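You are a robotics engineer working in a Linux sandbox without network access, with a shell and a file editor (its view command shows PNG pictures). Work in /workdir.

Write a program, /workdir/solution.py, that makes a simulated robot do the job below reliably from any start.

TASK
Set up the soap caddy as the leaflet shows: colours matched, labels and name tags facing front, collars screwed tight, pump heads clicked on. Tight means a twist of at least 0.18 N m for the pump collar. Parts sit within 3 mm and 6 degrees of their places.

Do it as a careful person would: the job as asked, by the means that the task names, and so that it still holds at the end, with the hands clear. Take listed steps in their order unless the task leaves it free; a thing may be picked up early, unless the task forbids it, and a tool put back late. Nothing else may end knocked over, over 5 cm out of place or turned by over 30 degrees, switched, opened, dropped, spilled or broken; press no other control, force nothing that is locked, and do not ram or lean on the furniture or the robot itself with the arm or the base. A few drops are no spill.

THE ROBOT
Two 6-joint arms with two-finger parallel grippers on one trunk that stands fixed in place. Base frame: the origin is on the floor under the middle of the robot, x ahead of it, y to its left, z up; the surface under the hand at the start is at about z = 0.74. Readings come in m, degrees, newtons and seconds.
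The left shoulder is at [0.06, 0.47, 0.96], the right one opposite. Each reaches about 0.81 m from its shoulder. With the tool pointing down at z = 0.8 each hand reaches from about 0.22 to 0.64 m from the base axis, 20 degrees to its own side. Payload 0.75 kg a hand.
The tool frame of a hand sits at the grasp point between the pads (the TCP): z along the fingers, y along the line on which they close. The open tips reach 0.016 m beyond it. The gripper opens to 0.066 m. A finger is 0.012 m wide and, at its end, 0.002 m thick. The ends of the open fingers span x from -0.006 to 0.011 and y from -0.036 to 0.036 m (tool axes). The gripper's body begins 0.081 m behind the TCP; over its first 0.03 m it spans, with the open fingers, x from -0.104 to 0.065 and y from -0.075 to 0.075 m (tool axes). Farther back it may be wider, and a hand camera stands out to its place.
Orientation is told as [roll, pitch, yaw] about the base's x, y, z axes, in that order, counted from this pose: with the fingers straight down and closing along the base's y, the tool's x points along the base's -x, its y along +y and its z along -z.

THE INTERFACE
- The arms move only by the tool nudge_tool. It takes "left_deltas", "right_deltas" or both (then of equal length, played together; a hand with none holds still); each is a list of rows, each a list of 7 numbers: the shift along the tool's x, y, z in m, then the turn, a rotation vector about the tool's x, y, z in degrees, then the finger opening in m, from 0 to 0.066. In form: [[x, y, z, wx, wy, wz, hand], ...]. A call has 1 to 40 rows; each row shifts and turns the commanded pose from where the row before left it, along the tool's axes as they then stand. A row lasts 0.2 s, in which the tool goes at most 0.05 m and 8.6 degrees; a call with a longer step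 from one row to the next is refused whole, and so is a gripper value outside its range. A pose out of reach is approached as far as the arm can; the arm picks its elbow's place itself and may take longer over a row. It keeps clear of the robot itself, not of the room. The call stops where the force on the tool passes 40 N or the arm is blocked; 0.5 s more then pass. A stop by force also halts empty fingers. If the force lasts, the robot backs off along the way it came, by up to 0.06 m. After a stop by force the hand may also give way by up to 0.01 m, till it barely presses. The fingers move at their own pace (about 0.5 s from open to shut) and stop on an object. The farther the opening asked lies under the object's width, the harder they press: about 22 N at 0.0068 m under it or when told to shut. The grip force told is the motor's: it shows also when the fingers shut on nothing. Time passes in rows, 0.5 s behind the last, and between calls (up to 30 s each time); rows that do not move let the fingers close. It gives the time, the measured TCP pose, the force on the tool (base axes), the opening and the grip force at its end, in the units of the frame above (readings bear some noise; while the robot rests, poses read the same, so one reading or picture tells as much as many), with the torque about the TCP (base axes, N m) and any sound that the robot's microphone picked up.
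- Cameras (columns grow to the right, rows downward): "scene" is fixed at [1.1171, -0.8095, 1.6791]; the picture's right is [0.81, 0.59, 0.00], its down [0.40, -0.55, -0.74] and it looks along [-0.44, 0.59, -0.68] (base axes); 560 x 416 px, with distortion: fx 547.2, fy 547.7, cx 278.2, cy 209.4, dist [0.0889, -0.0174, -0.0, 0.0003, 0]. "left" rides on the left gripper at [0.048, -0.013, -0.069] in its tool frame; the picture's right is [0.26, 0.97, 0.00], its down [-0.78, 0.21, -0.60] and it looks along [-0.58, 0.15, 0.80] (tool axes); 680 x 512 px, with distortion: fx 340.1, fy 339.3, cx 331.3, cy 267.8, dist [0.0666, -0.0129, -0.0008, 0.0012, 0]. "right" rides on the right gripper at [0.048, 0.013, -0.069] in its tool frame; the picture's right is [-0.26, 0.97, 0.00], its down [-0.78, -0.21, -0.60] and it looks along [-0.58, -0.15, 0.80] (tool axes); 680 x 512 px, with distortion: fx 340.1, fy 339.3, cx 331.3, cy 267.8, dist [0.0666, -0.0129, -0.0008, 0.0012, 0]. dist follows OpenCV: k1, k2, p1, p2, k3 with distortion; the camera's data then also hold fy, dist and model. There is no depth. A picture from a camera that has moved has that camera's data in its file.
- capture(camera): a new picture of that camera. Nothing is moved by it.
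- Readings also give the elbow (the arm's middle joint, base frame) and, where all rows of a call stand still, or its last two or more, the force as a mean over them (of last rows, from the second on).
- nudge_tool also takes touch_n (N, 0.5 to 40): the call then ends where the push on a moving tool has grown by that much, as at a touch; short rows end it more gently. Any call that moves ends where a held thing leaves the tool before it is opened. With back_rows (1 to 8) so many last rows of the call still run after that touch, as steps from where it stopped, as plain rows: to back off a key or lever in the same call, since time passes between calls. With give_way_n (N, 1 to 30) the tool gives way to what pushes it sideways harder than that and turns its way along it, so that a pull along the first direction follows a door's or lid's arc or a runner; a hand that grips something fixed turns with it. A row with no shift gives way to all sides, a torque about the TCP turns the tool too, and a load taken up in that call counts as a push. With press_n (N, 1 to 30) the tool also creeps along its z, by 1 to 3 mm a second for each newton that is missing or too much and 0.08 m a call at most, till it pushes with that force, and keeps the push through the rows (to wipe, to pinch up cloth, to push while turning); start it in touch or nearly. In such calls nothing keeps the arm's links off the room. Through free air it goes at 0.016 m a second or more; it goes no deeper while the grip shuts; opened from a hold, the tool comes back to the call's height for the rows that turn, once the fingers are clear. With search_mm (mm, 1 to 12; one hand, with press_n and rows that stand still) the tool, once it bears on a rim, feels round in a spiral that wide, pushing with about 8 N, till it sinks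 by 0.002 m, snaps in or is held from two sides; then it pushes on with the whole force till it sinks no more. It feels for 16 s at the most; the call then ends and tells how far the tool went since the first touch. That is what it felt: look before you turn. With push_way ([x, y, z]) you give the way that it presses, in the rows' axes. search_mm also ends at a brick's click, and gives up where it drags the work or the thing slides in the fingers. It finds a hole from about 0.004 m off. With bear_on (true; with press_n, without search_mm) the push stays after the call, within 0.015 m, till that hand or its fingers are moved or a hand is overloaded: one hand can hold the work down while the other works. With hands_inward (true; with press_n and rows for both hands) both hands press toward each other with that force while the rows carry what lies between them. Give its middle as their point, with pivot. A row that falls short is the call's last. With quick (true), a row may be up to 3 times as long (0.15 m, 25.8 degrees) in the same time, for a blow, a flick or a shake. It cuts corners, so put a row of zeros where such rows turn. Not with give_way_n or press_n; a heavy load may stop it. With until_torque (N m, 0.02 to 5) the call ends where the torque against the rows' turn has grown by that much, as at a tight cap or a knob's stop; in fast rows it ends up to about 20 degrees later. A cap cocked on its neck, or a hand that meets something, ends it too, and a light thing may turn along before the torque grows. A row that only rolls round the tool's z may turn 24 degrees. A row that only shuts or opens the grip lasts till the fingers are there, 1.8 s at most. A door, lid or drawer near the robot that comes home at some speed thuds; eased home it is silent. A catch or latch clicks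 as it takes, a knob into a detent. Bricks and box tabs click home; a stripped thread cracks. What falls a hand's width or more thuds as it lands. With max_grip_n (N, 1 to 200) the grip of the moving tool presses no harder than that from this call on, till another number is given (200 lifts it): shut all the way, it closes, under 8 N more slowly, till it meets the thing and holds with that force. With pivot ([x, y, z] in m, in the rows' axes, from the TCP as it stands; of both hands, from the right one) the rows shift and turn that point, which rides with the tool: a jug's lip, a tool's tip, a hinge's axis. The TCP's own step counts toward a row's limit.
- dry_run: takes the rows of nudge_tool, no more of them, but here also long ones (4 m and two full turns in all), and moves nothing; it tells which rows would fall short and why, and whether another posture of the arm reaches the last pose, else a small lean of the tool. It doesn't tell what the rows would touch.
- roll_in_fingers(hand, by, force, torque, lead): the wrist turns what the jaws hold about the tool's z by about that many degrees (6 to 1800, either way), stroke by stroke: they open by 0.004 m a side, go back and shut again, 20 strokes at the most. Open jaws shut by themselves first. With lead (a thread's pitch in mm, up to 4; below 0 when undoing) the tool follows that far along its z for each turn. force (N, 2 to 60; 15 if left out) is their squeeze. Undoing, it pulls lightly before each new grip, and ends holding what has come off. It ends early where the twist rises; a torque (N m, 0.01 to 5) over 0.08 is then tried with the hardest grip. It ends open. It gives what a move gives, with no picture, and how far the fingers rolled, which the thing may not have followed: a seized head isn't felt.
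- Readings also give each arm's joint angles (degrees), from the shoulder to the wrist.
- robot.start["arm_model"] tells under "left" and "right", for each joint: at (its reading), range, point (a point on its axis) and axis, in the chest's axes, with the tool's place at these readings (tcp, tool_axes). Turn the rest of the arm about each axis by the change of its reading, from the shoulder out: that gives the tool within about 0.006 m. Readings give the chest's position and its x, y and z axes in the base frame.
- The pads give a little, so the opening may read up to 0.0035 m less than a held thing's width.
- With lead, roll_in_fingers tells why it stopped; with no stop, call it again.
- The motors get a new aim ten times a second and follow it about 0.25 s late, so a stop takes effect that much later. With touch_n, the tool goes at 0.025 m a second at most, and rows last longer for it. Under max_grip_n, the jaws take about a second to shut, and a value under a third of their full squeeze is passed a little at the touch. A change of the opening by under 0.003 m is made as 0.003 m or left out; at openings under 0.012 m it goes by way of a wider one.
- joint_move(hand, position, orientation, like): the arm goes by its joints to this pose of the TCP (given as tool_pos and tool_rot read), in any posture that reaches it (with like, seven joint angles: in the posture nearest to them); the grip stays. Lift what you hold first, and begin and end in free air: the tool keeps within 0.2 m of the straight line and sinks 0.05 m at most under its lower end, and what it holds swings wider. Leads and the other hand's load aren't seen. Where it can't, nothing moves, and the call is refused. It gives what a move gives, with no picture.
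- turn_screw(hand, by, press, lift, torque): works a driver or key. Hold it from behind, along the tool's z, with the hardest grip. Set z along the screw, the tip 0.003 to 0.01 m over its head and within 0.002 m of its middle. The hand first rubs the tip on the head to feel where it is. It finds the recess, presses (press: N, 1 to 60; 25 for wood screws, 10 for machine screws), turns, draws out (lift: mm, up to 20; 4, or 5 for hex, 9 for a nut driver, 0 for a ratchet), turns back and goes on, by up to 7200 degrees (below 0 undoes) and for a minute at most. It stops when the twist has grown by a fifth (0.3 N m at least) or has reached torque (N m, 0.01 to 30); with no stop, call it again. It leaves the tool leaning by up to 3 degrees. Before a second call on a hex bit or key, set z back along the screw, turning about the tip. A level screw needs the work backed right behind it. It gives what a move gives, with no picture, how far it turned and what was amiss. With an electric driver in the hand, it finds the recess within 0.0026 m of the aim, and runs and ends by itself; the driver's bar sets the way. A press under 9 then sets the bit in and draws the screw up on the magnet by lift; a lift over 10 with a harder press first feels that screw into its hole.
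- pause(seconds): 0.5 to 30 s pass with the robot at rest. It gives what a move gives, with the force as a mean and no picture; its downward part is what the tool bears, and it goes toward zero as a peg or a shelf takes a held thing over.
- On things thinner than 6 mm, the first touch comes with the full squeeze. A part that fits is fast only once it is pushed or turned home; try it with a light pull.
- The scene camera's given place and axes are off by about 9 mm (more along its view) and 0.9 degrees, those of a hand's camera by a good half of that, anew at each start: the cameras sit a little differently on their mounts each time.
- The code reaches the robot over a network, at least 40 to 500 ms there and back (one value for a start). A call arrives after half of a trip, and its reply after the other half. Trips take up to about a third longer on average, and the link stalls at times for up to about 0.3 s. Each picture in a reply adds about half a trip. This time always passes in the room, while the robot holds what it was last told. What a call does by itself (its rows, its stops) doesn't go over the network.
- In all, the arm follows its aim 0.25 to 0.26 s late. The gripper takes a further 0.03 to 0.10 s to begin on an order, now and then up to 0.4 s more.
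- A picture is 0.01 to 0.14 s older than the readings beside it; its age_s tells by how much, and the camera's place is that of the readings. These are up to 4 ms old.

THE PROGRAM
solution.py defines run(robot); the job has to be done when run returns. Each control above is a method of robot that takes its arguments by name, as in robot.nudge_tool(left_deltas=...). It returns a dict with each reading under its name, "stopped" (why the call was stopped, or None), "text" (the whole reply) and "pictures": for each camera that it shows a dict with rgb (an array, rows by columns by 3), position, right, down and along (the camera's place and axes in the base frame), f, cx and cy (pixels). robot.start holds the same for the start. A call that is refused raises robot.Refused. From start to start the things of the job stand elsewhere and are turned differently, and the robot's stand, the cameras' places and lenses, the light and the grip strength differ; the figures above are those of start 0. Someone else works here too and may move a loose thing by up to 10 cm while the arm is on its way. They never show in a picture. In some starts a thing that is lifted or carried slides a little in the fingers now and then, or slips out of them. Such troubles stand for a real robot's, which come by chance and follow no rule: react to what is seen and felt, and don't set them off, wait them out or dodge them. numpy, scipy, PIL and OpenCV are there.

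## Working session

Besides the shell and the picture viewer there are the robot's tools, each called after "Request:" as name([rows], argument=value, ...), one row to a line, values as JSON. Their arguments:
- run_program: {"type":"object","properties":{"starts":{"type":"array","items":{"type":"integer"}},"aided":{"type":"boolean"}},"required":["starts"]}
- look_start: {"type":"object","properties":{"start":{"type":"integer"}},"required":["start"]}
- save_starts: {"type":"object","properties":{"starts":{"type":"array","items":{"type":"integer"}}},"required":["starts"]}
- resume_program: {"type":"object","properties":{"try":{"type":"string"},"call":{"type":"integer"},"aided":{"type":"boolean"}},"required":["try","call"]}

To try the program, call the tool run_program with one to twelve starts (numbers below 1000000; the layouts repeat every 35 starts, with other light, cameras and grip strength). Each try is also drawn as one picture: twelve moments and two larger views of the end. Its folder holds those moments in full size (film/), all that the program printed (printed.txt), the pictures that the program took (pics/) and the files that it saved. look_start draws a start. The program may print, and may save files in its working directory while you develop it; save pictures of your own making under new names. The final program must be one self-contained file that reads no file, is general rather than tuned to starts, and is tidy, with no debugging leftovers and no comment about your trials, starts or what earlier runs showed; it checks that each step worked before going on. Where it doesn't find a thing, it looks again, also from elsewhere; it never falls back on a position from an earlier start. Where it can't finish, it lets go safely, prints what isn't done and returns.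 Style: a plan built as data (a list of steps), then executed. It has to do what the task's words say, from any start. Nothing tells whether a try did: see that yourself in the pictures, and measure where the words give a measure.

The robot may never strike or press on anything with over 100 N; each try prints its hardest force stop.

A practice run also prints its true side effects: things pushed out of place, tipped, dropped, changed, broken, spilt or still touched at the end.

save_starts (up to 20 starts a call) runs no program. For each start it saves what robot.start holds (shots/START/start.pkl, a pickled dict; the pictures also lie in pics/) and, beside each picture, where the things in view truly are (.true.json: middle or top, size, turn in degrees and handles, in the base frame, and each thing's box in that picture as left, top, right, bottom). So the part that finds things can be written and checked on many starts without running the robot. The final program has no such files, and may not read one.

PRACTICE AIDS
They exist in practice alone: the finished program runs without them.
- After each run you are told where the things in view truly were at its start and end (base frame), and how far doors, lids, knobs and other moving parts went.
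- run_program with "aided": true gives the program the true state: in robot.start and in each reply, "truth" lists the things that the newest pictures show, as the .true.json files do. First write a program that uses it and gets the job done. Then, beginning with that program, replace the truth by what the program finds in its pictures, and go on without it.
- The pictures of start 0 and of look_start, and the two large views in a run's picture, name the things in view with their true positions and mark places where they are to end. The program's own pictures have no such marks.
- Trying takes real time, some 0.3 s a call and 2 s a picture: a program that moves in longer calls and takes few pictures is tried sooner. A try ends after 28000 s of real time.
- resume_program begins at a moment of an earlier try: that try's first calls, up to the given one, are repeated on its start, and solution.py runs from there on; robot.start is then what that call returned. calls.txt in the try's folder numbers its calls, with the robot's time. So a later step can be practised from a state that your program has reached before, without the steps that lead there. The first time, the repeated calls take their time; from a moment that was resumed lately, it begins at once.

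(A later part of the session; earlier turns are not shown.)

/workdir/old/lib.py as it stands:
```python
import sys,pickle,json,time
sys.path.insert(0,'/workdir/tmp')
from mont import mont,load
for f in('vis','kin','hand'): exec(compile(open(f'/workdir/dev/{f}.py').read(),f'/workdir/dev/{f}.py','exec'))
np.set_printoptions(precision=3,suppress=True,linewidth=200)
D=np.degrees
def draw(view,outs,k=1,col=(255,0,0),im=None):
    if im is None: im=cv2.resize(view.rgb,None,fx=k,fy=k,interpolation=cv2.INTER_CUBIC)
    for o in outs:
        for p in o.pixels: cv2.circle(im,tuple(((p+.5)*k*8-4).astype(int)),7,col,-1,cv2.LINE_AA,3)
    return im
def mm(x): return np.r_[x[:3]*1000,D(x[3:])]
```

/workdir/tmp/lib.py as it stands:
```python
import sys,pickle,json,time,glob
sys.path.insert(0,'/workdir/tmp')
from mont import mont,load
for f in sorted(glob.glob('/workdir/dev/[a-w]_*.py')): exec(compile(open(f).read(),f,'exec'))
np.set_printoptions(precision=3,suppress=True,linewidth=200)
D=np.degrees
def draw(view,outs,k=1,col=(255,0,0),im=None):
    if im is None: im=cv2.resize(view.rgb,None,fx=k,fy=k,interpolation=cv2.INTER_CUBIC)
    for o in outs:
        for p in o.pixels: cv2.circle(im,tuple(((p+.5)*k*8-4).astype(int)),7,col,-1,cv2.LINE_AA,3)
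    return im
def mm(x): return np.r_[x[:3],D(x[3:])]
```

```bash
cd /workdir; cat dev/a_geo.py dev/b_pic.py dev/x_dbg.py; cat tmp/sm.sh tmp/lg.sh tmp/m.py tmp/ld.py
```

```text
"""Sets up the soap caddy with two arms.

Lengths are in millimetres. The world's frame lies on the table between the two trays, with x toward
the caddy's front. Every picture is matched against models of the parts and of the fingers, and one
Kalman filter keeps the poses of the parts and the calibration of the arms.
"""
import itertools
from collections import Counter, namedtuple

import cv2
import numpy as np
from scipy.linalg import block_diag
from scipy.spatial.distance import cdist
from scipy.spatial.transform import Rotation

# ---------------------------------------------------------------------- poses

UP = np.array([0.0, 0.0, 1.0])


def spin(vector):
    return cv2.Rodrigues(np.asarray(vector, float))[0]


def spin_of(matrix):
    return Rotation.from_matrix(matrix).as_rotvec()


def about(axis, degrees):
    return spin(np.eye(3)["xyz".index(axis)] * np.radians(degrees))


def pose(place=(0, 0, 0), axes=np.eye(3)):
    result = np.eye(4)
    result[:3, :3], result[:3, 3] = axes, place
    return result


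def upright(x, y, z, yaw=0.0):
    return pose((x, y, z), about("z", yaw))


def inverse(frame):
    return pose(-frame[:3, :3].T @ frame[:3, 3], frame[:3, :3].T)


def carry(frame, points):
    return np.asarray(points) @ frame[:3, :3].T + frame[:3, 3]


def raised(frame, height):
    return pose(height * UP) @ frame


def yaw_of(frame):
    return np.degrees(np.arctan2(frame[1, 0], frame[0, 0]))


def tilt_of(frame):
    return np.degrees(np.arccos(np.clip(frame[2, 2], -1, 1)))


def size(vector):
    return float(np.linalg.norm(vector))


def unit(vectors):
    vectors = np.asarray(vectors, float)
    return vectors / np.maximum(np.linalg.norm(vectors, axis=-1, keepdims=True), 1e-12)


def shifted(frame, step):
    """The frame after a step: a shift, and a turn about its own origin."""
    return pose(frame[:3, 3] + step[:3], spin(step[3:]) @ frame[:3, :3])


def step_between(start, end):
    return np.r_[end[:3, 3] - start[:3, 3], spin_of(end[:3, :3] @ start[:3, :3].T)]


def lever(origin, point):
    """Turns a step about an origin into the same step about another point."""
    matrix = np.eye(6)
    matrix[:3, 3:] = np.cross(np.eye(3), point - origin).T
    return matrix


def spread(shift, turn):
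    """The covariance of a step from its doubts in millimetres and in degrees."""
    return np.diag(np.r_[np.broadcast_to(shift, 3), np.radians(np.broadcast_to(turn, 3))] ** 2)


# ---------------------------------------------------------------------- shapes

def rounded(half_x, half_y, radius, z, x=0.0, y=0.0):
    """A rounded rectangle of 32 points, anticlockwise; a circle if all three sizes agree."""
    quarter = np.repeat(np.arange(4), 8)
    is_circle = radius >= max(half_x, half_y)
    angle = np.pi / 2 * (quarter + np.tile((np.arange(8) + 0.5) / 8 if is_circle else np.arange(8) / 7, 4))
    return np.c_[x + np.array([1, -1, -1, 1])[quarter] * (half_x - radius) + radius * np.cos(angle),
                 y + np.array([1, 1, -1, -1])[quarter] * (half_y - radius) + radius * np.sin(angle),
                 np.full(32, z)]


def circle(radius, z):
    return rounded(radius, radius, radius, z)


def turned(*profile):
    return [circle(radius, z) for radius, z in profile]


def prism(corners, low, high):
    return [np.c_[corners, np.full(len(corners), z)] for z in (low, high)]


def box(x0, x1, y0, y1, z0, z1):
    return prism([(x1, y1), (x0, y1), (x0, y0), (x1, y0)], z0, z1)


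def facing(ring):
    return unit(np.cross(ring - ring.mean(0), np.roll(ring, -1, axis=0) - ring.mean(0)).sum(0))


class Shape:
    """Convex solids, each a stack of rings, and flat marks such as the rims of holes.

    A mark is a ring and a sign: 1 if its inside is the brighter side, -1 if it is the darker, else 0.
    """

    def __init__(self, solids, marks=(), creases=False):
        edges, planes, self.first_plane = [], [], []
        self.solids = [np.array(rings, float) for rings in solids]
        for rings in self.solids:
            after = np.roll(rings, -1, axis=1)
            sides = unit(np.cross(after[:-1] - rings[1:], after[1:] - rings[:-1]))
            low, high = facing(rings[0]), facing(rings[-1])
            faces = np.concatenate([np.broadcast_to(-low, (1,) + rings[0].shape), sides,
                                    np.broadcast_to(high, (1,) + rings[0].shape)])
            edges.append(np.stack([rings, after, faces[:-1], faces[1:]], -2).reshape(-1, 4, 3))
            edges.append(np.stack([rings[:-1], rings[1:], sides, np.roll(sides, 1, 1)], -2).reshape(-1, 4, 3))
            normals = np.unique(np.vstack([-low, sides.reshape(-1, 3), high]).round(6), axis=0)
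            self.first_plane.append(sum(map(len, planes)))
            planes.append(np.c_[normals, (normals @ rings.reshape(-1, 3).T).max(1)])
        signs = [np.zeros(sum(map(len, edges)))]
        for ring, sign in marks:
            face = np.broadcast_to(facing(ring), ring.shape)
            edges.append(np.stack([ring, np.roll(ring, -1, axis=0), face, face], -2))
            signs.append(np.full(len(ring), sign))
        self.start, self.end, self.face_a, self.face_b = np.concatenate(edges).transpose(1, 0, 2)
        self.sign = np.concatenate(signs)
        self.is_mark = np.arange(len(self.sign)) >= len(signs[0])
        self.is_line = self.is_mark | (creases & ((self.face_a * self.face_b).sum(1) < 0.5))
        self.is_round = np.concatenate([
            np.full(len(part), len(part) >= 32 and np.ptp(np.hypot(*part[:32, 0, :2].T)) < 1e-6) for part in edges])
        self.planes = np.vstack(planes)
        self.middle = (self.start.min(0) + self.start.max(0)) / 2
        self.radius = np.linalg.norm(self.start - self.middle, axis=1).max()

    def hides(self, points, eye, grow):
        """Which points lie in or behind the grown shape, seen from the eye (all in its own frame)."""
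        way = points - eye
        nearest = np.clip(way @ (self.middle - eye) / (way * way).sum(1), 0, 1)
        close = np.linalg.norm(eye + nearest[:, None] * way - self.middle, axis=1) < self.radius + 3
        hidden = np.zeros(len(points), bool)
        if close.any():
            gap = self.planes[:, 3] + grow - self.planes[:, :3] @ eye
            rate = way[close] @ self.planes[:, :3].T
            rate[np.abs(rate) < 1e-9] = 1e-9
            when = gap / rate
            enter = np.maximum.reduceat(np.where(rate < 0, when, 0), self.first_plane, axis=1)
            leave = np.minimum.reduceat(np.where(rate > 0, when, 1), self.first_plane, axis=1)
            hidden[close] = (enter < leave).any(1)
        return hidden

    def distance(self, points):
        """About how far points lie outside the shape; negative inside."""
        beyond = points @ self.planes[:, :3].T - self.planes[:, 3]
        return np.maximum.reduceat(beyond, self.first_plane, axis=1).min(1)


# ---------------------------------------------------------------------- pictures

BRIGHT = np.array([1.0, 0.0, 0.0])


class View:
    """A picture and its lens, prepared for measuring edges."""

    def __init__(self, picture):
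        self.rgb = np.ascontiguousarray(picture["rgb"])
        self.size = np.array(self.rgb.shape[1::-1])
        self.focal = np.array([picture["f"], picture.get("fy", picture["f"])])
        self.centre = np.array([picture["cx"], picture["cy"]])
        self.dist = np.array(picture.get("dist", np.zeros(5)), float)
        u, _, v = np.linalg.svd(np.array([picture["right"], picture["down"], picture["along"]]).T)
        self.stated = pose(1000 * np.array(picture["position"]), u @ v)
        log = np.log(cv2.GaussianBlur(self.rgb.astype(np.float32), (0, 0), 0.7) + 30)
        red, green, blue = log.transpose(2, 0, 1)
        self.tones = np.dstack([(red + green + blue) / 3, red - green, blue - green])
        self.slopes = {}

    def project(self, points):
        """Pixels of points given in the camera's frame."""
        flat = np.clip(points[..., :2] / np.maximum(points[..., 2:], 0.1), -1.4, 1.4)
        x, y = flat[..., 0], flat[..., 1]
        k1, k2, p1, p2, k3 = self.dist
        r2 = x * x + y * y
        gain = 1 + r2 * (k1 + r2 * (k2 + r2 * k3))
        return self.centre + self.focal * np.stack([x * gain + 2 * p1 * x * y + p2 * (r2 + 2 * x * x),
                                                    y * gain + p1 * (r2 + 2 * y * y) + 2 * p2 * x * y], -1)

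    def rays(self, pixels):
        """Directions of pixels in the camera's frame."""
        matrix = np.array([[self.focal[0], 0, self.centre[0]], [0, self.focal[1], self.centre[1]], [0, 0, 1]])
        flat = cv2.undistortPoints(np.array(pixels, float).reshape(-1, 1, 2), matrix, self.dist).reshape(-1, 2)
        return np.c_[flat, np.ones(len(flat))]

    def shows(self, pixels, border=3):
        return ((pixels > border) & (pixels < self.size - 1 - border)).all(-1)

    def slope(self, blur):
        """Gradients of the three tones along columns and rows, at a scale."""
        if blur not in self.slopes:
            soft = cv2.GaussianBlur(self.tones, (0, 0), blur)
            self.slopes[blur] = [cv2.Sobel(soft, cv2.CV_32F, *order) * blur / 8 for order in ((1, 0), (0, 1))]
        return self.slopes[blur]


def sample(image, pixels):
    flat = pixels.reshape(-1, pixels.shape[-2], 2).astype(np.float32)
    return cv2.remap(image, flat[..., 0], flat[..., 1], cv2.INTER_LINEAR,
                     borderMode=cv2.BORDER_REPLICATE).reshape(pixels.shape[:-1] + (3,))


def unscreened(points, screens):
    """Which points, in the camera's frame, lie behind none of the screens: shapes with frames and margins."""
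    clear = np.ones(len(points), bool)
    if len(points) and screens:
        rays, middles = unit(points), np.array([carry(frame, shape.middle) for shape, frame, _ in screens])
        aside = np.sqrt(np.maximum((middles ** 2).sum(1) - np.maximum((rays @ middles.T).max(0), 0) ** 2, 0))
        for (shape, frame, margin), distance in zip(screens, aside):
            if distance < shape.radius + 3 and clear.any():
                back = inverse(frame)
                clear[clear] = ~shape.hides(carry(back, points[clear]), back[:3, 3], margin)
    return clear


class Outline:
    """Points on the edges of a shape that a view shows, with each edge's normal in the picture."""

    def __init__(self, view, shape, tone, frame, screens=(), spacing=4.0, border=3):
        """tone: in what the shape stands out, or None; frame: the shape in the camera's frame;
        screens: what may hide it."""
        eye = inverse(frame)[:3, 3]
        sight = eye - shape.start
        front_a, front_b = (shape.face_a * sight).sum(1) > 0, (shape.face_b * sight).sum(1) > 0
        edge = np.flatnonzero((front_a != front_b) | (front_a & shape.is_line))
        ends = [view.project(carry(frame, corners[edge])) for corners in (shape.start, shape.end)]
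        marks = np.floor(np.cumsum(np.r_[0.5, np.linalg.norm(ends[1] - ends[0], axis=1) / spacing])).astype(int)
        count = np.diff(marks)
        pick = np.repeat(np.arange(len(edge)), count)
        along = (np.arange(len(pick)) - marks[pick] + 0.5) / np.maximum(count[pick], 1)
        edge = edge[pick]
        run = (shape.end - shape.start)[edge]
        points = shape.start[edge] + along[:, None] * run
        seen = carry(frame, points)
        keep = (seen[:, 2] > 15) & view.shows(view.project(seen), border)
        keep[keep] = ~shape.hides(points[keep], eye, -0.2)
        is_rim = (front_a != front_b)[edge]
        outward = unit(np.cross(run, points - eye))
        bulge = np.where(shape.is_mark[edge, None], np.cross(run, shape.face_a[edge]),
                         (shape.face_a + shape.face_b)[edge])
        outward *= np.where((outward * bulge).sum(1) < 0, -1, 1)[:, None]
        rim = keep & is_rim
        keep[rim] = ~shape.hides(eye + 3 * (points + 0.5 * outward - eye)[rim], eye, 0.0)
        keep[keep] = unscreened(seen[keep], screens)
        self.view, self.seen, self.origin = view, seen[keep], frame[:3, 3]
        self.pixels = view.project(self.seen)
        flow = np.stack([view.project(self.seen + 0.01 * axis) - self.pixels for axis in np.eye(3)], -1) / 0.01
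        normals = unit(np.einsum("nij,nj->ni", flow, run[keep] @ frame[:3, :3].T))[:, ::-1] * [1, -1]
        gain = np.einsum("ni,nij,nj->n", normals, flow, outward[keep] @ frame[:3, :3].T)
        self.normals = normals * np.where(gain < 0, -1, 1)[:, None]
        turning = np.cross((self.seen - self.origin)[:, None], flow)
        turning -= shape.is_round[edge[keep], None, None] * (turning @ np.outer(frame[:3, 2], frame[:3, 2]))
        self.flow = np.concatenate([flow, turning], -1)
        self.pull = np.einsum("ni,nij->nj", self.normals, self.flow)
        self.tone = shape.sign[edge[keep], None] * BRIGHT
        if tone is not None:
            self.tone[is_rim[keep]] = tone

    def __len__(self):
        return len(self.seen)

    def strength(self, slope):
        """How well slopes of the tones (..., point, tone), taken outward, suit each edge."""
        signed = np.maximum(-(slope * self.tone).sum(-1), 0)
        return np.where(self.tone.any(1), signed, np.sqrt((slope * slope).sum(-1)))

    def peaks(self, reach):
        """The edges found across each point: their offsets in pixels and their weights (else zero)."""
        lines = self.pixels + np.arange(-reach - 1, reach + 2)[:, None, None] * self.normals
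        tangent = self.normals[:, ::-1] * [1, -1]
        tones = np.mean([sample(self.view.tones, lines + k * tangent) for k in (-2, -1, 0, 1, 2)], axis=0)
        strength = self.strength((tones[2:] - tones[:-2]) / 2).T
        left, mid, right = strength[:, :-2], strength[:, 1:-1], strength[:, 2:]
        found = (mid > left) & (mid >= right) & (mid > 0.012)
        shift = 0.5 * (left - right) / np.where(found, left - 2 * mid + right, -1)
        return (np.arange(1 - reach, reach) + np.where(found, shift, 0),
                np.where(found, mid * mid / (mid * mid + 0.04 ** 2), 0))

    def match(self, tolerance=1.5):
        """The share of the outline that the picture bears out."""
        if not len(self):
            return 0.0
        offsets, weights = self.peaks(4)
        return float((np.minimum(2 * weights, 1) * (np.abs(offsets) < tolerance)).max(1).mean())

    def scores(self, pixels, blur):
        """How many of the outline's points lie on edges, for each of several sets of pixels."""
        across, down = (sample(image, pixels) for image in self.view.slope(blur))
        strength = self.strength(across * self.normals[:, :1] + down * self.normals[:, 1:])
        return (strength / (strength + 0.06) * self.view.shows(pixels)).sum(-1)


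import pickle, time, os, sys
np.set_printoptions(precision=2,suppress=True,linewidth=220)
D=np.degrees
import builtins
def print(*a,**k):
    with open('log.txt','a') as f: builtins.print(*a,file=f,**k)
def mm(x): return np.r_[x[:3],D(x[3:])]
NPIC=[0]; LOOKS=[]
def overlay(shot,things,name,k=1):
    im=shot.view.rgb.copy()
    for t in things:
        if getattr(t,'lost',False) or not shot.may_show(t): continue
        for p in shot.outline(t,spacing=5.).pixels: cv2.circle(im,tuple((p*8).astype(int)),5,(255,0,0) if getattr(t,'colour',0)!='orange' else (0,0,255),-1,cv2.LINE_AA,3)
    NPIC[0]+=1; cv2.putText(im,f'{NPIC[0]} {name}',(5,20),0,.6,(255,255,0),2)
    cv2.imwrite(f'o{NPIC[0]:03d}.jpg',im[...,::-1],[1,92])
_note=Arm.note; LOG=[]
_aim_at=Arm.aim_at
def aim_at(self,aim): self._abs=aim.copy(); _aim_at(self,aim)
Arm.aim_at=aim_at
def save_log(): pickle.dump(LOG,open('log.pkl','wb'))
def note(self,reply):
    _note(self,reply); LOG.append((self.side,self.joints,np.array(reply[self.side+'_ft_force']),np.array(reply[self.side+'_moment']),getattr(self,'_abs',None),self.ways.copy(),str(self.held),reply['time'])); self._abs=None
    extra=[l for l in reply['text'].split('\n') if not l.startswith(('left_','right_','time','chest','right joints','left joints','stops so far'))]
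    if extra: print('      !',reply['time'],extra)
Arm.note=note
def state(a): s=a.side; r=a.reply; return f"t={r['time']} F={np.array(r[s+'_ft_force'])} M={np.array(r[s+'_moment'])} w={a.width:.1f}/{r[s+'_finger_force']}"
def kit_of(truth):
    b=np.mean([t['centre'] for t in truth if t['name']=='square pump bottle'],0)*1000; p=np.mean([t['centre'] for t in truth if t['name']=='dip tube pump'],0)*1000
    d=p-b; yaw=np.arctan2(d[1],d[0])-np.arctan2(580,-22); R=spin([0,0,yaw]); o=b+R@[40,290,0]; o[2]=740
    return pose(o,R)
def dbg_survey(cell,shots):
    for sh in shots: overlay(sh,cell.things,'survey')
_look=Cell.look
def look(cell,arm,name=None,things=None):
    name=name or sys._getframe(1).f_code.co_name
    t=time.process_time(); before=arm.frame; m=_look(cell,arm,things)
    print('   look',NPIC[0]+1,name,'tool',mm(step_between(before,arm.frame)),arm.side[0],' '.join(f'{k}:{v:.2f}' for k,v in m.items() if v<.5 or k in(arm.held,arm.other.held) or k.kind=='caddy' or (name=='survey' and k.kind in('tray','rack','leaflet'))),f'{time.process_time()-t:.1f}s')
    overlay(cell.last_shot,cell.things,name); back=inverse(arm.camera.frame)
    LOOKS.append(dict(n=NPIC[0],call=cell.robot.r_calls(),side=arm.side,width=arm.width,tool=back@arm.frame,cam=arm.camera.frame,things=[(t.kind,t.colour,back@t.frame,m.get(t),t is arm.held) for t in cell.things])); pickle.dump(LOOKS[-1],open('looks.pkl','ab')); return m
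Cell.look=lambda cell,arm,things=None: look(cell,arm,sys._getframe(1).f_code.co_name,things)
def save_state(cell,name):
    r=cell.robot; cell.robot=None; cell.last_shot=None
    for a in cell.arms.values(): a.robot=None; a.reply={k:v for k,v in a.reply.items() if k!='pictures'}
    import copy
    pickle.dump(dump(cell),open(name+'.pkl','wb')); cell.robot=r
    for a in cell.arms.values(): a.robot=r
    print('SAVED',name,'call',r.calls)
def dump(cell):
    import io
    class P(pickle.Pickler):
        def persistent_id(self,o):
            if isinstance(o,type) and globals().get(o.__name__) is o and o.__module__==Cell.__module__: return ('class',o.__name__)
            if isinstance(o,Shape):
                for k,v in SHAPES.items():
                    if v is o: return ('shape',k)
    f=io.BytesIO(); P(f).dump(cell); return f.getvalue()
def load_state(path,robot):
    import io
    class U(pickle.Unpickler):
        def persistent_load(self,p): return globals()[p[1]] if p[0]=='class' else SHAPES[p[1]]
    cell=U(io.BytesIO(pickle.load(open(path,'rb')))).load(); cell.robot=robot
    for a in cell.arms.values(): a.robot=robot; a.other=cell.arms['left' if a.side=='right' else 'right']
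    return cell
class Counted:
    def __init__(s,r): s.r=r; s.calls=0; s.start=r.start; s.Refused=r.Refused
    def r_calls(s): return s.calls
    def __getattr__(s,n):
        f=getattr(s.r,n)
        def g(**k):
            r=f(**k); s.calls+=1
            if r.get('truth') and 'pictures' in r and r['pictures']: s.truth=r['truth']
            return r
        return g
def sweep(cell,arm,T): cell.travel(arm,arm.solve(T)[0])
def rel(a,b,T=np.eye(4)): return mm(step_between(T,inverse(b.frame)@a.frame))
def see(cell,a,P,d,rise,az=None,name='see',**k):
    q=cell.viewpoint(a,np.array(P,float),d,rise,[] if az is None else [about('z',az)[:,1]],**k); cell.travel(a,q); return look(cell,a,name)
def calib(cell):
    for a,g in((cell.arms['right'],-1),(cell.arms['left'],1)):
        a.relax()
        see(cell,a,(50,g*290,10),330,70,spare=140); see(cell,a,(60,g*260,10),260,55,90,spare=140); see(cell,a,(30,g*40,30),260,55); see(cell,a,(20,g*290,30),260,60,0,spare=140)

def desc(leg,t):
    z=-(t.frame@leg.hold.tool)[:3,2]; return f"{leg.arm.side} lean {D(np.arccos(min(z[2],1))):.0f} az {D(np.arctan2(z[1],z[0]))%360:.0f} {'up' if leg.hold.tool[2,0]>0 else 'down'} w{leg.hold.width} cost {leg.cost:.2f}"
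def inhand(a): return rel(a.held,a.tool,inverse(a.hold.tool))
NAME=dict(tag='name tag',bottle='square pump bottle',pump='dip tube pump',collar='pump collar',head='press-on pump head',clip='lock clip')
MID=dict(tag=(0,0,18),bottle=(0,0,59.5),pump=(0,0,71.5),collar=(0,0,8),head=(13.3,0,10.5),clip=(6.7,0,6))
def err(cell,t):
    c=[(carry(inverse(cell.K),1000*np.array(u['centre']))-carry(t.frame,MID[t.kind]),u) for u in getattr(cell.robot,'truth',[]) if u['name']==NAME[t.kind]]
    if not c: return 'no truth'
    e,u=min(c,key=lambda x:size(x[0])); return f"truth-belief {e}"
def dbg_shot(cell,arm,shot,name,*a):
    overlay(shot,cell.things,name); print('   look',NPIC[0],name,*a)
def put_in(cell,t,c):
    leg=cell.fetch(t,cell.places(t.kind,c)); cell.deposit(leg.arm,leg.site)
def tr(cell,*ts):
    out=[]
    for t in ts:
        c=[carry(inverse(cell.K),1000*np.array(u['centre'])) for u in cell.robot.truth if u['name']==NAME[t.kind]]
        out.append(f"{t.kind} {min(c,key=lambda x:size(x-carry(t.frame,MID[t.kind]))).round(1) if c else None}")
    return ' '.join(out)
def yaws(cell,arm):
    if not YAWS or not cell.robot.start.get('truth') or not any(t.parent for t in cell.all('clip')): return ''
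    old=cell.robot.truth; cell.robot.capture(camera='scene'); out=[]; T=cell.robot.truth; cell.robot.truth=old
    P=[(carry(inverse(cell.K),1000*np.array(u['centre'])),u) for u in T]; B=[(p,u) for p,u in P if u['name']==NAME['bottle']]
    for p,u in sorted(P,key=lambda x:(x[1]['name'],x[0][1])):
        if u['name'] in (NAME['clip'],NAME['head']) and p[2]>70 and B:
            q,v=min(B,key=lambda b:abs(b[0][1]-p[1])); k='clip' if 'clip' in u['name'] else 'head'; a=u['yaw']-90-yaw_of(cell.K)
            d=p-about('z',a)@MID[k]-q; out.append(f"{k[0]}({d[0]:.0f},{d[1]:.0f},{u['yaw']-v['yaw']:.0f}d)")
    return 'TRUE '+' '.join(out)
YAWS=True
#!/bin/bash
# sm.sh RUN : summary
grep -aE "^(STEP|==|TROUBLE|FAILED|DONE)|seated|tightened|review|   drag|      ! " /workdir/runs/$1/log.txt | sed -E 's/ in its place at the//; s/ station//; s/\[ +/[/g; s/  +/ /g' | cut -c1-${2:-170}
#!/bin/bash
# lg.sh RUN 'from regex' 'to regex' [width] [max lines]
awk -v a="$2" -v b="$3" '!on&&$0~a{on=1;print;next} on{print; if($0~b) exit}' /workdir/runs/$1/log.txt | grep -av "   hit\|^SAVED" | sed -E 's/\[ +/[/g; s/  +/ /g; s/truth-belief/tb/' | cut -c1-${4:-170} | head -${5:-60}
import sys,cv2,numpy as np
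r=sys.argv[1]; ims=[cv2.imread(f'/workdir/runs/{r}/o{int(k):03d}.jpg') for k in sys.argv[2:]]
n=2 if len(ims)<=4 else 3
while len(ims)%n: ims.append(0*ims[0])
im=np.vstack([np.hstack(ims[i:i+n]) for i in range(0,len(ims),n)]); s=min(1,1500/im.shape[1]); cv2.imwrite('/workdir/tmp/a.png',cv2.resize(im,None,fx=s,fy=s,interpolation=cv2.INTER_AREA))
from stub import *
import io
def load_state(path):
    class U(pickle.Unpickler):
        def persistent_load(self,p): return globals()[p[1]] if p[0]=='class' else SHAPES[p[1]]
        def find_class(self,m,n): return globals()[n] if n in globals() and isinstance(globals()[n],type) and not m.startswith('numpy') else super().find_class(m,n)
    cell=U(io.BytesIO(pickle.load(open(path,'rb')))).load()
    for a in cell.arms.values(): a.other=cell.arms['left' if a.side=='right' else 'right']
    return cell
```

```bash
cd /workdir; ls runs | tail -14; tmp/lg.sh 050_start57 '^STEP 5' '^FAILED' 200 70
```

```text
049_start52
050_start100
050_start103
050_start38
050_start40
050_start43
050_start45
050_start54
050_start57
050_start58
050_start63
050_start66
050_start87
999_off
STEP 5 put the purple name tag into its slot call 54 t 187.0 cpu 145
== purple tag right lean 18 az 270 up w4.2 cost 3.66 [9.83 45.48 20.01] passes 3
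 look 27 sighted tool [0.92 -0.16 0.27 0.02 -0.43 0.1 ] r 0.1s
 look 28 sighted tool [0.31 0.19 -0.56 -0.09 -0.09 0.04] r 0.1s
 look 29 grasp tool [0.28 0.12 -0.33 -0.05 -0.01 -0.02] r 0.1s
 look 30 held [0.88, 0.88, 0.8] [-0.42 -0.08 2.43 0.36 -0.22 -0.78]
 look 31 held [0.97, 0.94, 0.9] [-0.52 -0.24 2.74 0.19 -0.26 -0.46]
TROUBLE put the purple name tag into its slot : no clear route for the left arm 67
== purple tag right lean 47 az 250 up w4.2 cost 3.50 [9.37 45.51 20.04] passes 3
 look 32 held [0.93, 0.89, 0.85] [-0.63 -0.23 2.84 -0. -0.43 -0.38]
TROUBLE put the purple name tag into its slot : no clear route for the left arm 72
== purple tag right lean 47 az 249 up w4.2 cost 3.50 [9.08 45.49 20.06] passes 3
 look 33 held [0.95, 0.91, 0.87] [-0.56 -0.15 2.8 0.02 -0.32 -0.49]
TROUBLE put the purple name tag into its slot : no clear route for the left arm 76
== purple tag right lean 46 az 249 up w4.2 cost 3.50 [8.88 45.46 20.07] passes 3
 look 34 held [0.97, 0.93, 0.89] [-0.53 -0.07 2.83 -0.07 -0.25 -0.57]
TROUBLE put the purple name tag into its slot : no clear route for the left arm 80
FAILED put the purple name tag into its slot no clear route for the left arm
```

```bash
cd /workdir; tmp/sm.sh 050_start100 200 | head -50; echo; tmp/sm.sh 050_start63 200 | tail -30
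```

```text
STEP 0 find the parts call 0 t 0.0 cpu 1
STEP 1 clear the way to the teal tag call 20 t 97.5 cpu 91
== orange bottle right lean 12 az 250 up w23.4 cost 0.09 [-170. -280. 0.] passes 0
STEP 2 clear the way to the orange tag call 40 t 137.5 cpu 93
STEP 3 clear the way to the purple tag call 40 t 137.5 cpu 93
STEP 4 draw the caddy within reach for the tags call 40 t 137.5 cpu 93
 drag left lean 12 az 173 down w0.0 cost 0.08 [0. 7. 34.] [-13.67 -0. 0. ] [-57.37 -18.65 0. ] predicted [18.89 11.34 0. 0. 0. 7.64]
 drag left lean 12 az 133 down w0.0 cost 0.06 [0. 7. 34.] [-11.23 -0. 0. ] [-31.07 -1.06 0. ] predicted [2.88 -0.88 0. 0. 0. -2.15]
STEP 5 put the purple name tag into its slot call 67 t 217.1 cpu 158
== purple tag right lean 24 az 270 down w4.2 cost 3.70 [-7.24 37.13 20. ] passes 3
TROUBLE put the purple name tag into its slot : the purple tag is not where it was 99
== purple tag left lean 88 az 103 down w4.2 cost 3.50 [-7.02 36.57 19.96] passes 2
 seated [0.14 -0.31 -0. 0. 0. -0.19] truth-belief [-0.14 -0.22 0.03] 144 
STEP 6 put the orange name tag into its slot call 144 t 380.5 cpu 167
== orange tag right lean 0 az 168 down w44.0 cost 3.52 [-6.45 -35.4 19.96] passes 3
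 seated [0.29 -0.1 -0. 0. 0. -0.07] truth-belief [-0.5 0.54 0.33] 212 
STEP 7 put the teal name tag into its slot call 212 t 516.3 cpu 174
== teal tag right lean 30 az 180 down w44.0 cost 4.24 [-5.81 -107.3 19.33] passes 3
TROUBLE put the teal name tag into its slot : the teal tag is not where it was 258
== teal tag right lean 74 az 243 down w4.2 cost 3.67 [-5.76 -107.53 19.36] passes 3
 seated [-0.15 -0.16 -0.01 0. -0. -0.36] truth-belief [-0.98 0.65 0.64] 320 
STEP 8 draw the caddy within reach for the rest call 320 t 753.9 cpu 188
STEP 9 stand the purple bottle in its pocket call 320 t 753.9 cpu 229
== purple bottle right lean 42 az 289 up w23.4 cost 3.97 [-51.04 -107.65 7.47] passes 0
 seated [-0.11 0.52 -0.02 -0.03 -0.01 0.23] truth-belief [0.2 -0.05 0. ] 349 
== purple bottle left lean 12 az 105 up w23.4 cost 0.10 [-51.93 35.74 7.75] passes 0
 seated [-0.27 0.29 -0. -0.02 -0.02 0.01] truth-belief [0.26 0.78 -0.32] 377 
STEP 10 stand the orange bottle in its pocket call 377 t 901.5 cpu 236
== orange bottle right lean 48 az 255 up w23.4 cost 1.36 [-51.31 -35.8 7.67] passes 0
TROUBLE stand the orange bottle in its pocket : no clear route for the right arm 388
== orange bottle right lean 48 az 255 up w23.4 cost 0.67 [-51.28 -35.78 7.66] passes 0
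TROUBLE stand the orange bottle in its pocket : no clear route for the right arm 392
== orange bottle right lean 49 az 255 up w23.4 cost 0.67 [-51.28 -35.78 7.66] passes 0
TROUBLE stand the orange bottle in its pocket : no clear route for the right arm 395
== orange bottle right lean 49 az 255 up w23.4 cost 0.67 [-51.28 -35.78 7.66] passes 0
TROUBLE stand the orange bottle in its pocket : no clear route for the right arm 398
FAILED stand the orange bottle in its pocket no clear route for the right arm

STEP 0 find the parts call 0 t 0.0 cpu 1
STEP 1 clear the way to the teal tag call 20 t 96.0 cpu 89
== orange bottle right lean 12 az 250 up w23.4 cost 0.09 [-170. -280. 0.] passes 0
STEP 2 clear the way to the orange tag call 39 t 135.1 cpu 92
STEP 3 clear the way to the purple tag call 39 t 135.1 cpu 92
STEP 4 draw the caddy within reach for the tags call 39 t 135.1 cpu 92
 drag left lean 12 az 106 up w0.0 cost 0.06 [0. 0. 34.] [-12.28 -14.69 0. ] [-61.71 -50.73 0. ] predicted [-0.25 0.37 0. 0. 0. 0.59]
 drag right lean 24 az 254 down w0.0 cost 0.25 [0. -7. 34.] [-11.24 20.26 0. ] [-6.91 8.28 0. ] predicted [0.88 -0.59 0. 0. 0. -1.04]
STEP 5 put the purple name tag into its slot call 67 t 223.2 cpu 139
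== purple tag right lean 30 az 270 down w4.2 cost 3.80 [-7.64 41.7 20. ] passes 3
 seated [0.21 -0.02 -0. 0. 0. -0.19] truth-belief [-0.78 -0.3 0.18] 136 
STEP 6 put the orange name tag into its slot call 136 t 357.1 cpu 148
== orange tag right lean 12 az 272 up w4.2 cost 3.64 [-5.5 -32.4 19.81] passes 3
 seated [-0.19 -0.35 -0.01 0.01 -0. -0.46] truth-belief [-0.2 -0.13 0.36] 204 
STEP 7 put the teal name tag into its slot call 204 t 488.4 cpu 156
== teal tag right lean 30 az 180 down w44.0 cost 4.92 [-4.9 -103.21 19.55] passes 2
 seated [-0.22 0.28 0. -0.01 -0.01 -0.42] truth-belief [-0.29 -0.78 0.5 ] 258 
STEP 8 draw the caddy within reach for the rest call 258 t 582.4 cpu 163
STEP 9 stand the purple bottle in its pocket call 258 t 582.4 cpu 198
== purple bottle right lean 60 az 258 down w23.4 cost 2.50 [-53.99 39.28 7.62] passes 0
TROUBLE stand the purple bottle in its pocket : the purple bottle is not where it was 262
 review purple bottle
== purple bottle right lean 60 az 259 down w23.4 cost 2.48 [-54.28 39.19 7.6 ] passes 0
TROUBLE stand the purple bottle in its pocket : the purple bottle is not where it was 272
 review purple bottle
== purple bottle right lean 60 az 260 down w23.4 cost 2.48 [-54.32 39.16 7.59] passes 0
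TROUBLE stand the purple bottle in its pocket : the purple bottle does not go into its place 326
== purple bottle right lean 60 az 257 down w23.4 cost 1.51 [-53.99 39.91 7.43] passes 0
TROUBLE stand the purple bottle in its pocket : the purple bottle does not go into its place 368
FAILED stand the purple bottle in its pocket the purple bottle does not go into its place
```

```bash
cd /workdir; tmp/lg.sh 050_start63 '^STEP 9' '^FAILED' 220 75
```

```text
STEP 9 stand the purple bottle in its pocket call 258 t 582.4 cpu 198
== purple bottle right lean 60 az 258 down w23.4 cost 2.50 [-53.99 39.28 7.62] passes 0
 look 96 sighted tool [-0.97 -0.82 -0.35 -0.23 -0.04 0.12] r pump:0.06 caddy:0.74 0.4s
 look 97 sighted tool [-0.15 -0.05 -0.07 -0.02 -0.06 0.08] r caddy:0.73 purple bottle:0.42 0.3s
TROUBLE stand the purple bottle in its pocket : the purple bottle is not where it was 262
 review purple bottle
 look 98 locate tool [-0.26 -0.18 -0.01 -0.13 -0.12 0.11] r 0.2s
== purple bottle right lean 60 az 259 down w23.4 cost 2.48 [-54.28 39.19 7.6 ] passes 0
 look 99 sighted tool [-0.07 -0.17 0.14 -0.01 0.03 0.02] r pump:0.00 caddy:0.75 0.4s
 look 100 sighted tool [-0.03 0.24 -0.15 -0.12 -0.05 0.06] r pump:0.14 caddy:0.74 purple bottle:0.46 0.3s
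TROUBLE stand the purple bottle in its pocket : the purple bottle is not where it was 272
 review purple bottle
 look 101 locate tool [-0.33 -0.41 0.01 -0.06 -0.05 0.11] r 0.2s
== purple bottle right lean 60 az 260 down w23.4 cost 2.48 [-54.32 39.16 7.59] passes 0
 look 102 sighted tool [-0.03 -0.08 0.17 -0.06 -0.03 0.07] r pump:0.00 caddy:0.74 0.4s
 look 103 sighted tool [-0.01 -0.03 -0.39 -0.11 0.01 0.01] r pump:0.22 caddy:0.75 0.3s
 look 104 grasp tool [0.25 -0.11 0.24 -0.06 -0.06 0.01] r caddy:0.72 0.2s
 look 105 held [0.73, 0.7, 0.66] [0.28 -0.57 0.51 -0.25 -0.02 -0.48]
 look 106 held [0.77, 0.73, 0.7] [1.07 -0.01 -0.45 -0.18 0.61 -0.08]
 look 107 line_up tool [-0.14 0.04 0.18 0.1 0.19 -0.03] r pump:0.28 pump:0.27 purple bottle:0.79 0.2s
 own [-1.64 -1.57 29.39 -0.02 0.14 0.13] [0.94 0.02 -0.27 -0.31 0.44 -0.15] tb [0.42 1.14 0.53]
 look 108 line_up tool [0.24 0.32 -0.22 0.02 -0.03 0.01] l caddy:0.82 purple bottle:0.70 0.2s
 obs [-2.39 0.43 29.74 0.68 0.46 -0.42] [-0.3 1.02 1.31 -0.02 -0.13 0.54] tb [0.64 -0.61 0.24]
 lean [0.61 -1.62 22.91 1.95 -1.52 -0.17]
 look 109 held [0.76, 0.74, 0.67] [-0.65 0.72 2.47 0.15 -0.91 0.59]
 look 110 line_up tool [0. 0.02 0.3 0.05 0.05 -0.01] r pump:0.28 pump:0.00 pump:0.04 purple bottle:0.77 0.3s
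 own [2.07 0.96 32.16 -0.17 -0.28 -0.16] [-0.85 0.7 2.83 0.12 -1.2 0.55] tb [0.08 0.82 0.81]
 look 111 line_up tool [-0.1 0.05 -0.12 0.05 0.09 0.04] l caddy:0.78 collar:0.37 purple bottle:0.70 0.3s
 obs [2.84 3.29 32.7 0.79 -0.77 -0.59] [-2.66 0.4 4.86 0.64 -2.24 0.54] tb [-0.18 -0.85 0.32]
 lean [1.13 1.41 23.8 2.14 1.48 0.09]
 look 112 held [0.77, 0.73, 0.71] [-1.79 0.62 4.21 -0.02 -2. 0.46]
 look 113 line_up tool [-0.09 -0.14 -0.27 -0.02 0.1 -0. ] r pump:0.37 pump:0.00 pump:0.04 purple bottle:0.76 0.3s
 own [0.47 1.03 34.45 0.15 -0.2 -0.03] [-1.74 0.7 4.17 -0.02 -1.98 0.51] tb [-0.43 0.87 0.56]
 look 114 line_up tool [0.02 0.16 -0.2 0.05 0.03 0.03] l caddy:0.80 collar:0.42 purple bottle:0.69 0.3s
 obs [0.41 3.28 34.88 1.09 -0.25 -0.94] [-3.22 1.23 5.8 0.67 -2.88 1.11] tb [-0.24 -0.5 0.17]
 lean [0.75 2.11 23.69 2.12 1.31 0.33]
 look 115 held [0.77, 0.74, 0.65] [-1.47 0.81 3.65 0.17 -1.74 0.71]
 look 116 line_up tool [-0.05 -0.05 -0.08 0. 0.05 -0.01] r pump:0.28 pump:0.00 pump:0.08 purple bottle:0.77 0.3s
 own [0.65 1.01 38.96 0.06 0.14 -0.09] [-1.34 0.83 3.48 0.13 -1.58 0.69] tb [0.08 0.66 0.08]
 look 117 line_up tool [0.02 0.3 -0.05 0.05 0.03 0.03] l caddy:0.80 collar:0.42 purple bottle:0.66 0.3s
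 obs [0.78 2.63 39.36 0.65 0.03 -0.78] [-2.47 1.03 4.61 0.71 -2.17 1.04] tb [0.16 -0.39 -0.29]
 lean [4.39 0.25 27.67 1.7 0.68 -0.06]
TROUBLE stand the purple bottle in its pocket : the purple bottle does not go into its place 326
== purple bottle right lean 60 az 257 down w23.4 cost 1.51 [-53.99 39.91 7.43] passes 0
 look 118 held [0.75, 0.73, 0.66] [-1.1 0.61 3.06 -0.71 -0.96 0.25]
 look 119 line_up tool [-0.16 -0.02 0.06 0. 0.06 0.03] r pump:0.17 pump:0.02 pump:0.05 purple bottle:0.78 0.3s
 own [1.05 -1.45 35.65 0. -0.55 0.07] [-1.25 0.69 3.3 -0.61 -1.23 0.32] tb [-0.7 0.06 0.42]
 look 120 line_up tool [0.03 0.14 -0.07 0.01 0.04 0.05] l caddy:0.80 collar:0.39 purple bottle:0.64 0.3s
 obs [0.83 0.1 35.71 0.84 -0.66 -1.27] [-2.01 1.21 4.47 0.51 -2.03 1.07] tb [-0.28 -0.66 0.39]
 lean [3.93 -1.41 29.18 1.8 1.01 -0.05]
 look 121 held [0.76, 0.74, 0.68] [-0.77 0.92 2.58 0.29 -0.96 0.91]
 look 122 line_up tool [-0.28 0.12 0.18 0.06 0.12 0.02] r pump:0.45 pump:0.21 purple bottle:0.78 0.3s
 own [-2.14 0.44 30.65 -0.03 0.47 0.04] [-0.77 0.93 2.58 0.25 -1. 0.86] tb [-0.42 0.22 0.45]
 look 123 line_up tool [0.1 -0.1 -0.12 0.04 -0.06 -0.03] l caddy:0.82 purple bottle:0.71 0.2s
 obs [-3.14 1.88 30.66 0.49 0.88 -1.11] [-1.33 2.16 3.47 0.98 -1.38 1.88] tb [0.17 -0.61 0.45]
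 lean [3.51 -1.55 27.54 1.86 0.84 0.37]
 look 124 held [0.77, 0.74, 0.67] [-0.31 1.17 1.79 0.91 -0.65 1.33]
 look 125 line_up tool [-0.14 -0.02 0.01 0.04 0.12 -0.01] r pump:0.38 pump:0.04 purple bottle:0.78 0.3s
 own [0.5 -1.41 34.44 -0.14 0.06 0.15] [-0.35 1.09 1.85 0.79 -0.67 1.21] tb [0.3 0.87 -0.35]
 look 126 line_up tool [-0.04 0.05 -0.01 0.03 0.02 -0.02] l caddy:0.80 collar:0.40 purple bottle:0.62 0.3s
 obs [0.55 0.4 34.59 0.43 0. -0.63] [-1.36 1.4 3.27 1.43 -1.23 1.64] tb [0.41 -0.4 -0.47]
 lean [4.17 0.82 30.28 2.32 0.82 0.3 ]
 look 127 held [0.76, 0.73, 0.7] [0.07 1.2 1.28 1.28 -0.19 1.56]
 look 128 line_up tool [-0.19 0. 0.12 0.02 0.08 0.03] r pump:0.05 purple bottle:0.53 0.2s
 own [0.42 2.23 23.85 -0.12 0.49 0.37] [0.11 1.7 0.84 0.87 -0.22 1.67] tb [0.1 -0.8 0.26]
 look 129 line_up tool [-0. 0.05 0.09 0.01 0.04 0.02] l caddy:0.78 collar:0.39 purple bottle:0.63 0.3s
 obs [0.42 -0.63 24.06 -1.92 0.45 -0.3 ] [1.38 0.99 -1.69 1.69 1.52 1.56] tb [0.16 0.17 0.11]
 lean [2.37 2.69 26.22 2.3 1.17 -0.33]
TROUBLE stand the purple bottle in its pocket : the purple bottle does not go into its place 368
FAILED stand the purple bottle in its pocket the purple bottle does not go into its place
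```

```bash
cd /workdir; tmp/lg.sh 050_start100 '^STEP 10' '^FAILED' 220 30; tmp/lg.sh 050_start100 '^STEP 5' '^TROUBLE' 220 30;  tmp/lg.sh 050_start100 '^STEP 7' '^TROUBLE' 220 30; cat tmp/stub.py
```

```text
STEP 10 stand the orange bottle in its pocket call 377 t 901.5 cpu 236
== orange bottle right lean 48 az 255 up w23.4 cost 1.36 [-51.31 -35.8 7.67] passes 0
 look 133 sighted tool [-0.63 -0.94 -0.52 0.01 0.24 -0.21] r caddy:0.49 0.1s
 look 134 sighted tool [0.35 0.3 0.37 0.24 0.13 -0.21] r caddy:0.28 0.2s
 look 135 grasp tool [0.12 0.04 -0.21 0.12 0.14 -0.19] r caddy:0.24 0.2s
 look 136 held [0.89, 0.86, 0.82] [0.92 -0.81 0.06 0.71 0.23 -0.12]
TROUBLE stand the orange bottle in its pocket : no clear route for the right arm 388
== orange bottle right lean 48 az 255 up w23.4 cost 0.67 [-51.28 -35.78 7.66] passes 0
TROUBLE stand the orange bottle in its pocket : no clear route for the right arm 392
== orange bottle right lean 49 az 255 up w23.4 cost 0.67 [-51.28 -35.78 7.66] passes 0
TROUBLE stand the orange bottle in its pocket : no clear route for the right arm 395
== orange bottle right lean 49 az 255 up w23.4 cost 0.67 [-51.28 -35.78 7.66] passes 0
TROUBLE stand the orange bottle in its pocket : no clear route for the right arm 398
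FAILED stand the orange bottle in its pocket no clear route for the right arm
STEP 5 put the purple name tag into its slot call 67 t 217.1 cpu 158
== purple tag right lean 24 az 270 down w4.2 cost 3.70 [-7.24 37.13 20. ] passes 3
 look 29 sighted tool [1.06 -0.47 0.12 -0.2 -0.34 -0.11] r 0.2s
 look 30 sighted tool [0.53 0.01 -0.11 -0.06 -0.07 -0. ] r 0.2s
 look 31 grasp tool [0.74 -0.33 0.71 -0.09 -0.13 0.01] r 0.1s
 look 32 held [0.95, 0.91, 0.86] [-4.21 -0.53 -1.45 0.47 -1.38 -0.41]
 look 33 held [0.96, 0.92, 0.89] [-4.35 -0.5 -1.2 0.33 -1.53 -0.59]
 look 34 sighted tool [0.72 0.13 -0.45 0.08 0.15 0.19] l purple tag:0.85 0.1s
 look 35 sighted tool [0.22 -0.19 0.04 0.03 -0.09 0.08] l purple tag:0.77 0.1s
 look 36 grasp tool [-0.19 -0.03 0.07 -0. -0.05 -0.05] l purple tag:0.74 0.1s
 passed t=268.9 F=[2.3 2.4 -2.2] M=[-0.04 0.06 -0.04] w=2.9/27.0 t=268.9 F=[1.4 0. 2.2] M=[0.01 -0.01 -0.01] w=2.9/27.1
 look 37 held [0.7, 0.65, 0.61] [-3.05 -0.11 0.01 -0.63 -0.08 -0.33]
 look 38 held [0.67, 0.64, 0.67] [-4.98 2.92 21.24 0.75 -6.32 2.82]
 look 39 sighted tool [-0.57 1.38 0.34 0.18 0.02 0.11] r caddy:0.86 purple tag:0.45 0.2s
TROUBLE put the purple name tag into its slot : the purple tag is not where it was 99
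STEP 7 put the teal name tag into its slot call 212 t 516.3 cpu 174
== teal tag right lean 30 az 180 down w44.0 cost 4.24 [-5.81 -107.3 19.33] passes 3
 look 79 sighted tool [0.59 0.38 0.58 0.23 0.05 -0.07] r 0.1s
 look 80 sighted tool [-0.2 0.37 0.12 0.08 0.09 0.08] r 0.1s
 look 81 grasp tool [-0.13 -0.14 0.31 -0.05 0.02 0.07] r 0.1s
 look 82 held [0.97, 0.93, 0.89] [-2.08 -0.44 -0.47 0.85 -1.78 0.28]
 look 83 held [0.86, 0.84, 0.84] [-1.7 -0.45 -0.73 1.37 -0.91 0.85]
 look 84 sighted tool [0.66 -0.31 0.9 -0.05 -0.16 0. ] l teal tag:0.90 0.2s
 look 85 sighted tool [0.4 -0.38 0.18 -0.05 -0.05 0.01] l teal tag:0.90 0.2s
 look 86 grasp tool [0.13 -0.14 -0.11 0.01 -0.02 -0.02] l teal tag:0.95 0.1s
 passed t=563.6 F=[-0.9 -0.1 2.4] M=[-0.13 0. 0. ] w=42.9/26.7 t=563.6 F=[4.4 -3.5 0.4] M=[0.12 0.02 -0.02] w=2.9/27.1
 look 87 held [0.96, 0.93, 0.88] [-0.17 0.16 0.23 -0.17 -0.1 -0.12]
 look 88 held [0.95, 0.94, 0.87] [-0.34 0.23 0.41 -0.22 0.27 -0.22]
 look 89 sighted tool [0.81 0.11 0.3 -0.04 -0.23 -0.09] r caddy:0.92 teal tag:0.69 0.2s
 look 90 sighted tool [-0.01 -0.11 -0.19 0.01 0.06 -0.02] r caddy:0.90 teal tag:0.79 0.1s
 look 91 grasp tool [0.22 -0.15 -0.14 -0. -0. -0.06] r caddy:0.89 teal tag:0.77 0.2s
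 passed t=589.8 F=[-0.1 0.3 2.9] M=[-0.02 -0.02 -0.04] w=2.9/27.0 t=589.8 F=[1.4 1. 0.2] M=[0.02 0.12 0.16] w=2.9/27.4
 look 92 held [0.57, 0.55, 0.45] [-1.61 0.09 0.36 0.35 -0.5 0.36]
 look 93 held [0.54, 0.56, 0.59] [-8.76 -4.25 15.4 -5.49 -3.63 -11.15]
 look 94 sighted tool [-0.16 -0.11 -0.73 -0.13 0.22 0.08] l caddy:0.82 teal tag:0.48 0.2s
TROUBLE put the teal name tag into its slot : the teal tag is not where it was 258
from lib import *
def desc(leg,t):
    if leg.arm is None: return 'NONE'
    z=-(t.frame@leg.hold.tool)[:3,2]; return f"{leg.arm.side[0]}{D(np.arccos(min(z[2],1))):.0f}{'u' if leg.hold.tool[2,0]>0 else 'd'}:{leg.cost:.1f}"
class Stub:
    def __init__(s,n): s.start=pickle.load(open(f'/workdir/shots/{n}/start.pkl','rb'))
def stub(n):
    tr=json.load(open(f'/workdir/shots/{n}/pics/000_scene.true.json'))['things']
    b=np.mean([t['centre'] for t in tr if t['name']=='square pump bottle'],0)*1000; p=np.mean([t['centre'] for t in tr if t['name']=='dip tube pump'],0)*1000
    d=p-b; yaw=np.arctan2(d[1],d[0])-np.arctan2(580,-22); o=b+spin([0,0,yaw])@[40,290,0]; o[2]=740; K=pose(o,spin([0,0,yaw]))
    cell=Job(Stub(n),K); cell.K=K
    def put(t,T): t.put(None,T,spread(0,0)); t.lost=False
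    put(cell.all('caddy')[0],upright(30,0,0))
    for i,(k,yw,hy) in enumerate(zip((-1,0,1),(4,8,-6),(15,-10,0))):
        for kind,x,cols,a in(('bottle',-40,('purple','teal','orange'),yw),('tag',55,('orange','purple','teal'),0),('clip',130.3,('teal','orange','purple'),0)):
            put(cell.all(kind,cols[i])[0],upright(x,-290+k*85,4,a))
        put(cell.all('holder')[i],upright(55,-290+k*85,4)); put(cell.all('collar')[i],upright(35,290+k*85,4)); put(cell.all('head')[i],upright(115,290+k*85,4,hy))
    for kind,name,mid in(('collar','pump collar',0),('head','press-on pump head',13.3)):
        for t,u in zip(cell.all(kind),[u for u in tr if u['name']==name]):
            c=carry(inverse(K),1000*np.array(u['centre'])); a=u['yaw']-90-D(yaw); near=min(cell.all(kind),key=lambda t:size(t.frame[:2,3]-c[:2])); put(near,upright(c[0],c[1],4,a)@pose((-mid,0,0)))
    cell.belief.doubt*=1e-4
    return cell
```

```bash
cd /workdir; python3 tmp/m.py 050_start63 97 107 108 126 128 129
```

```text
(no output)
```

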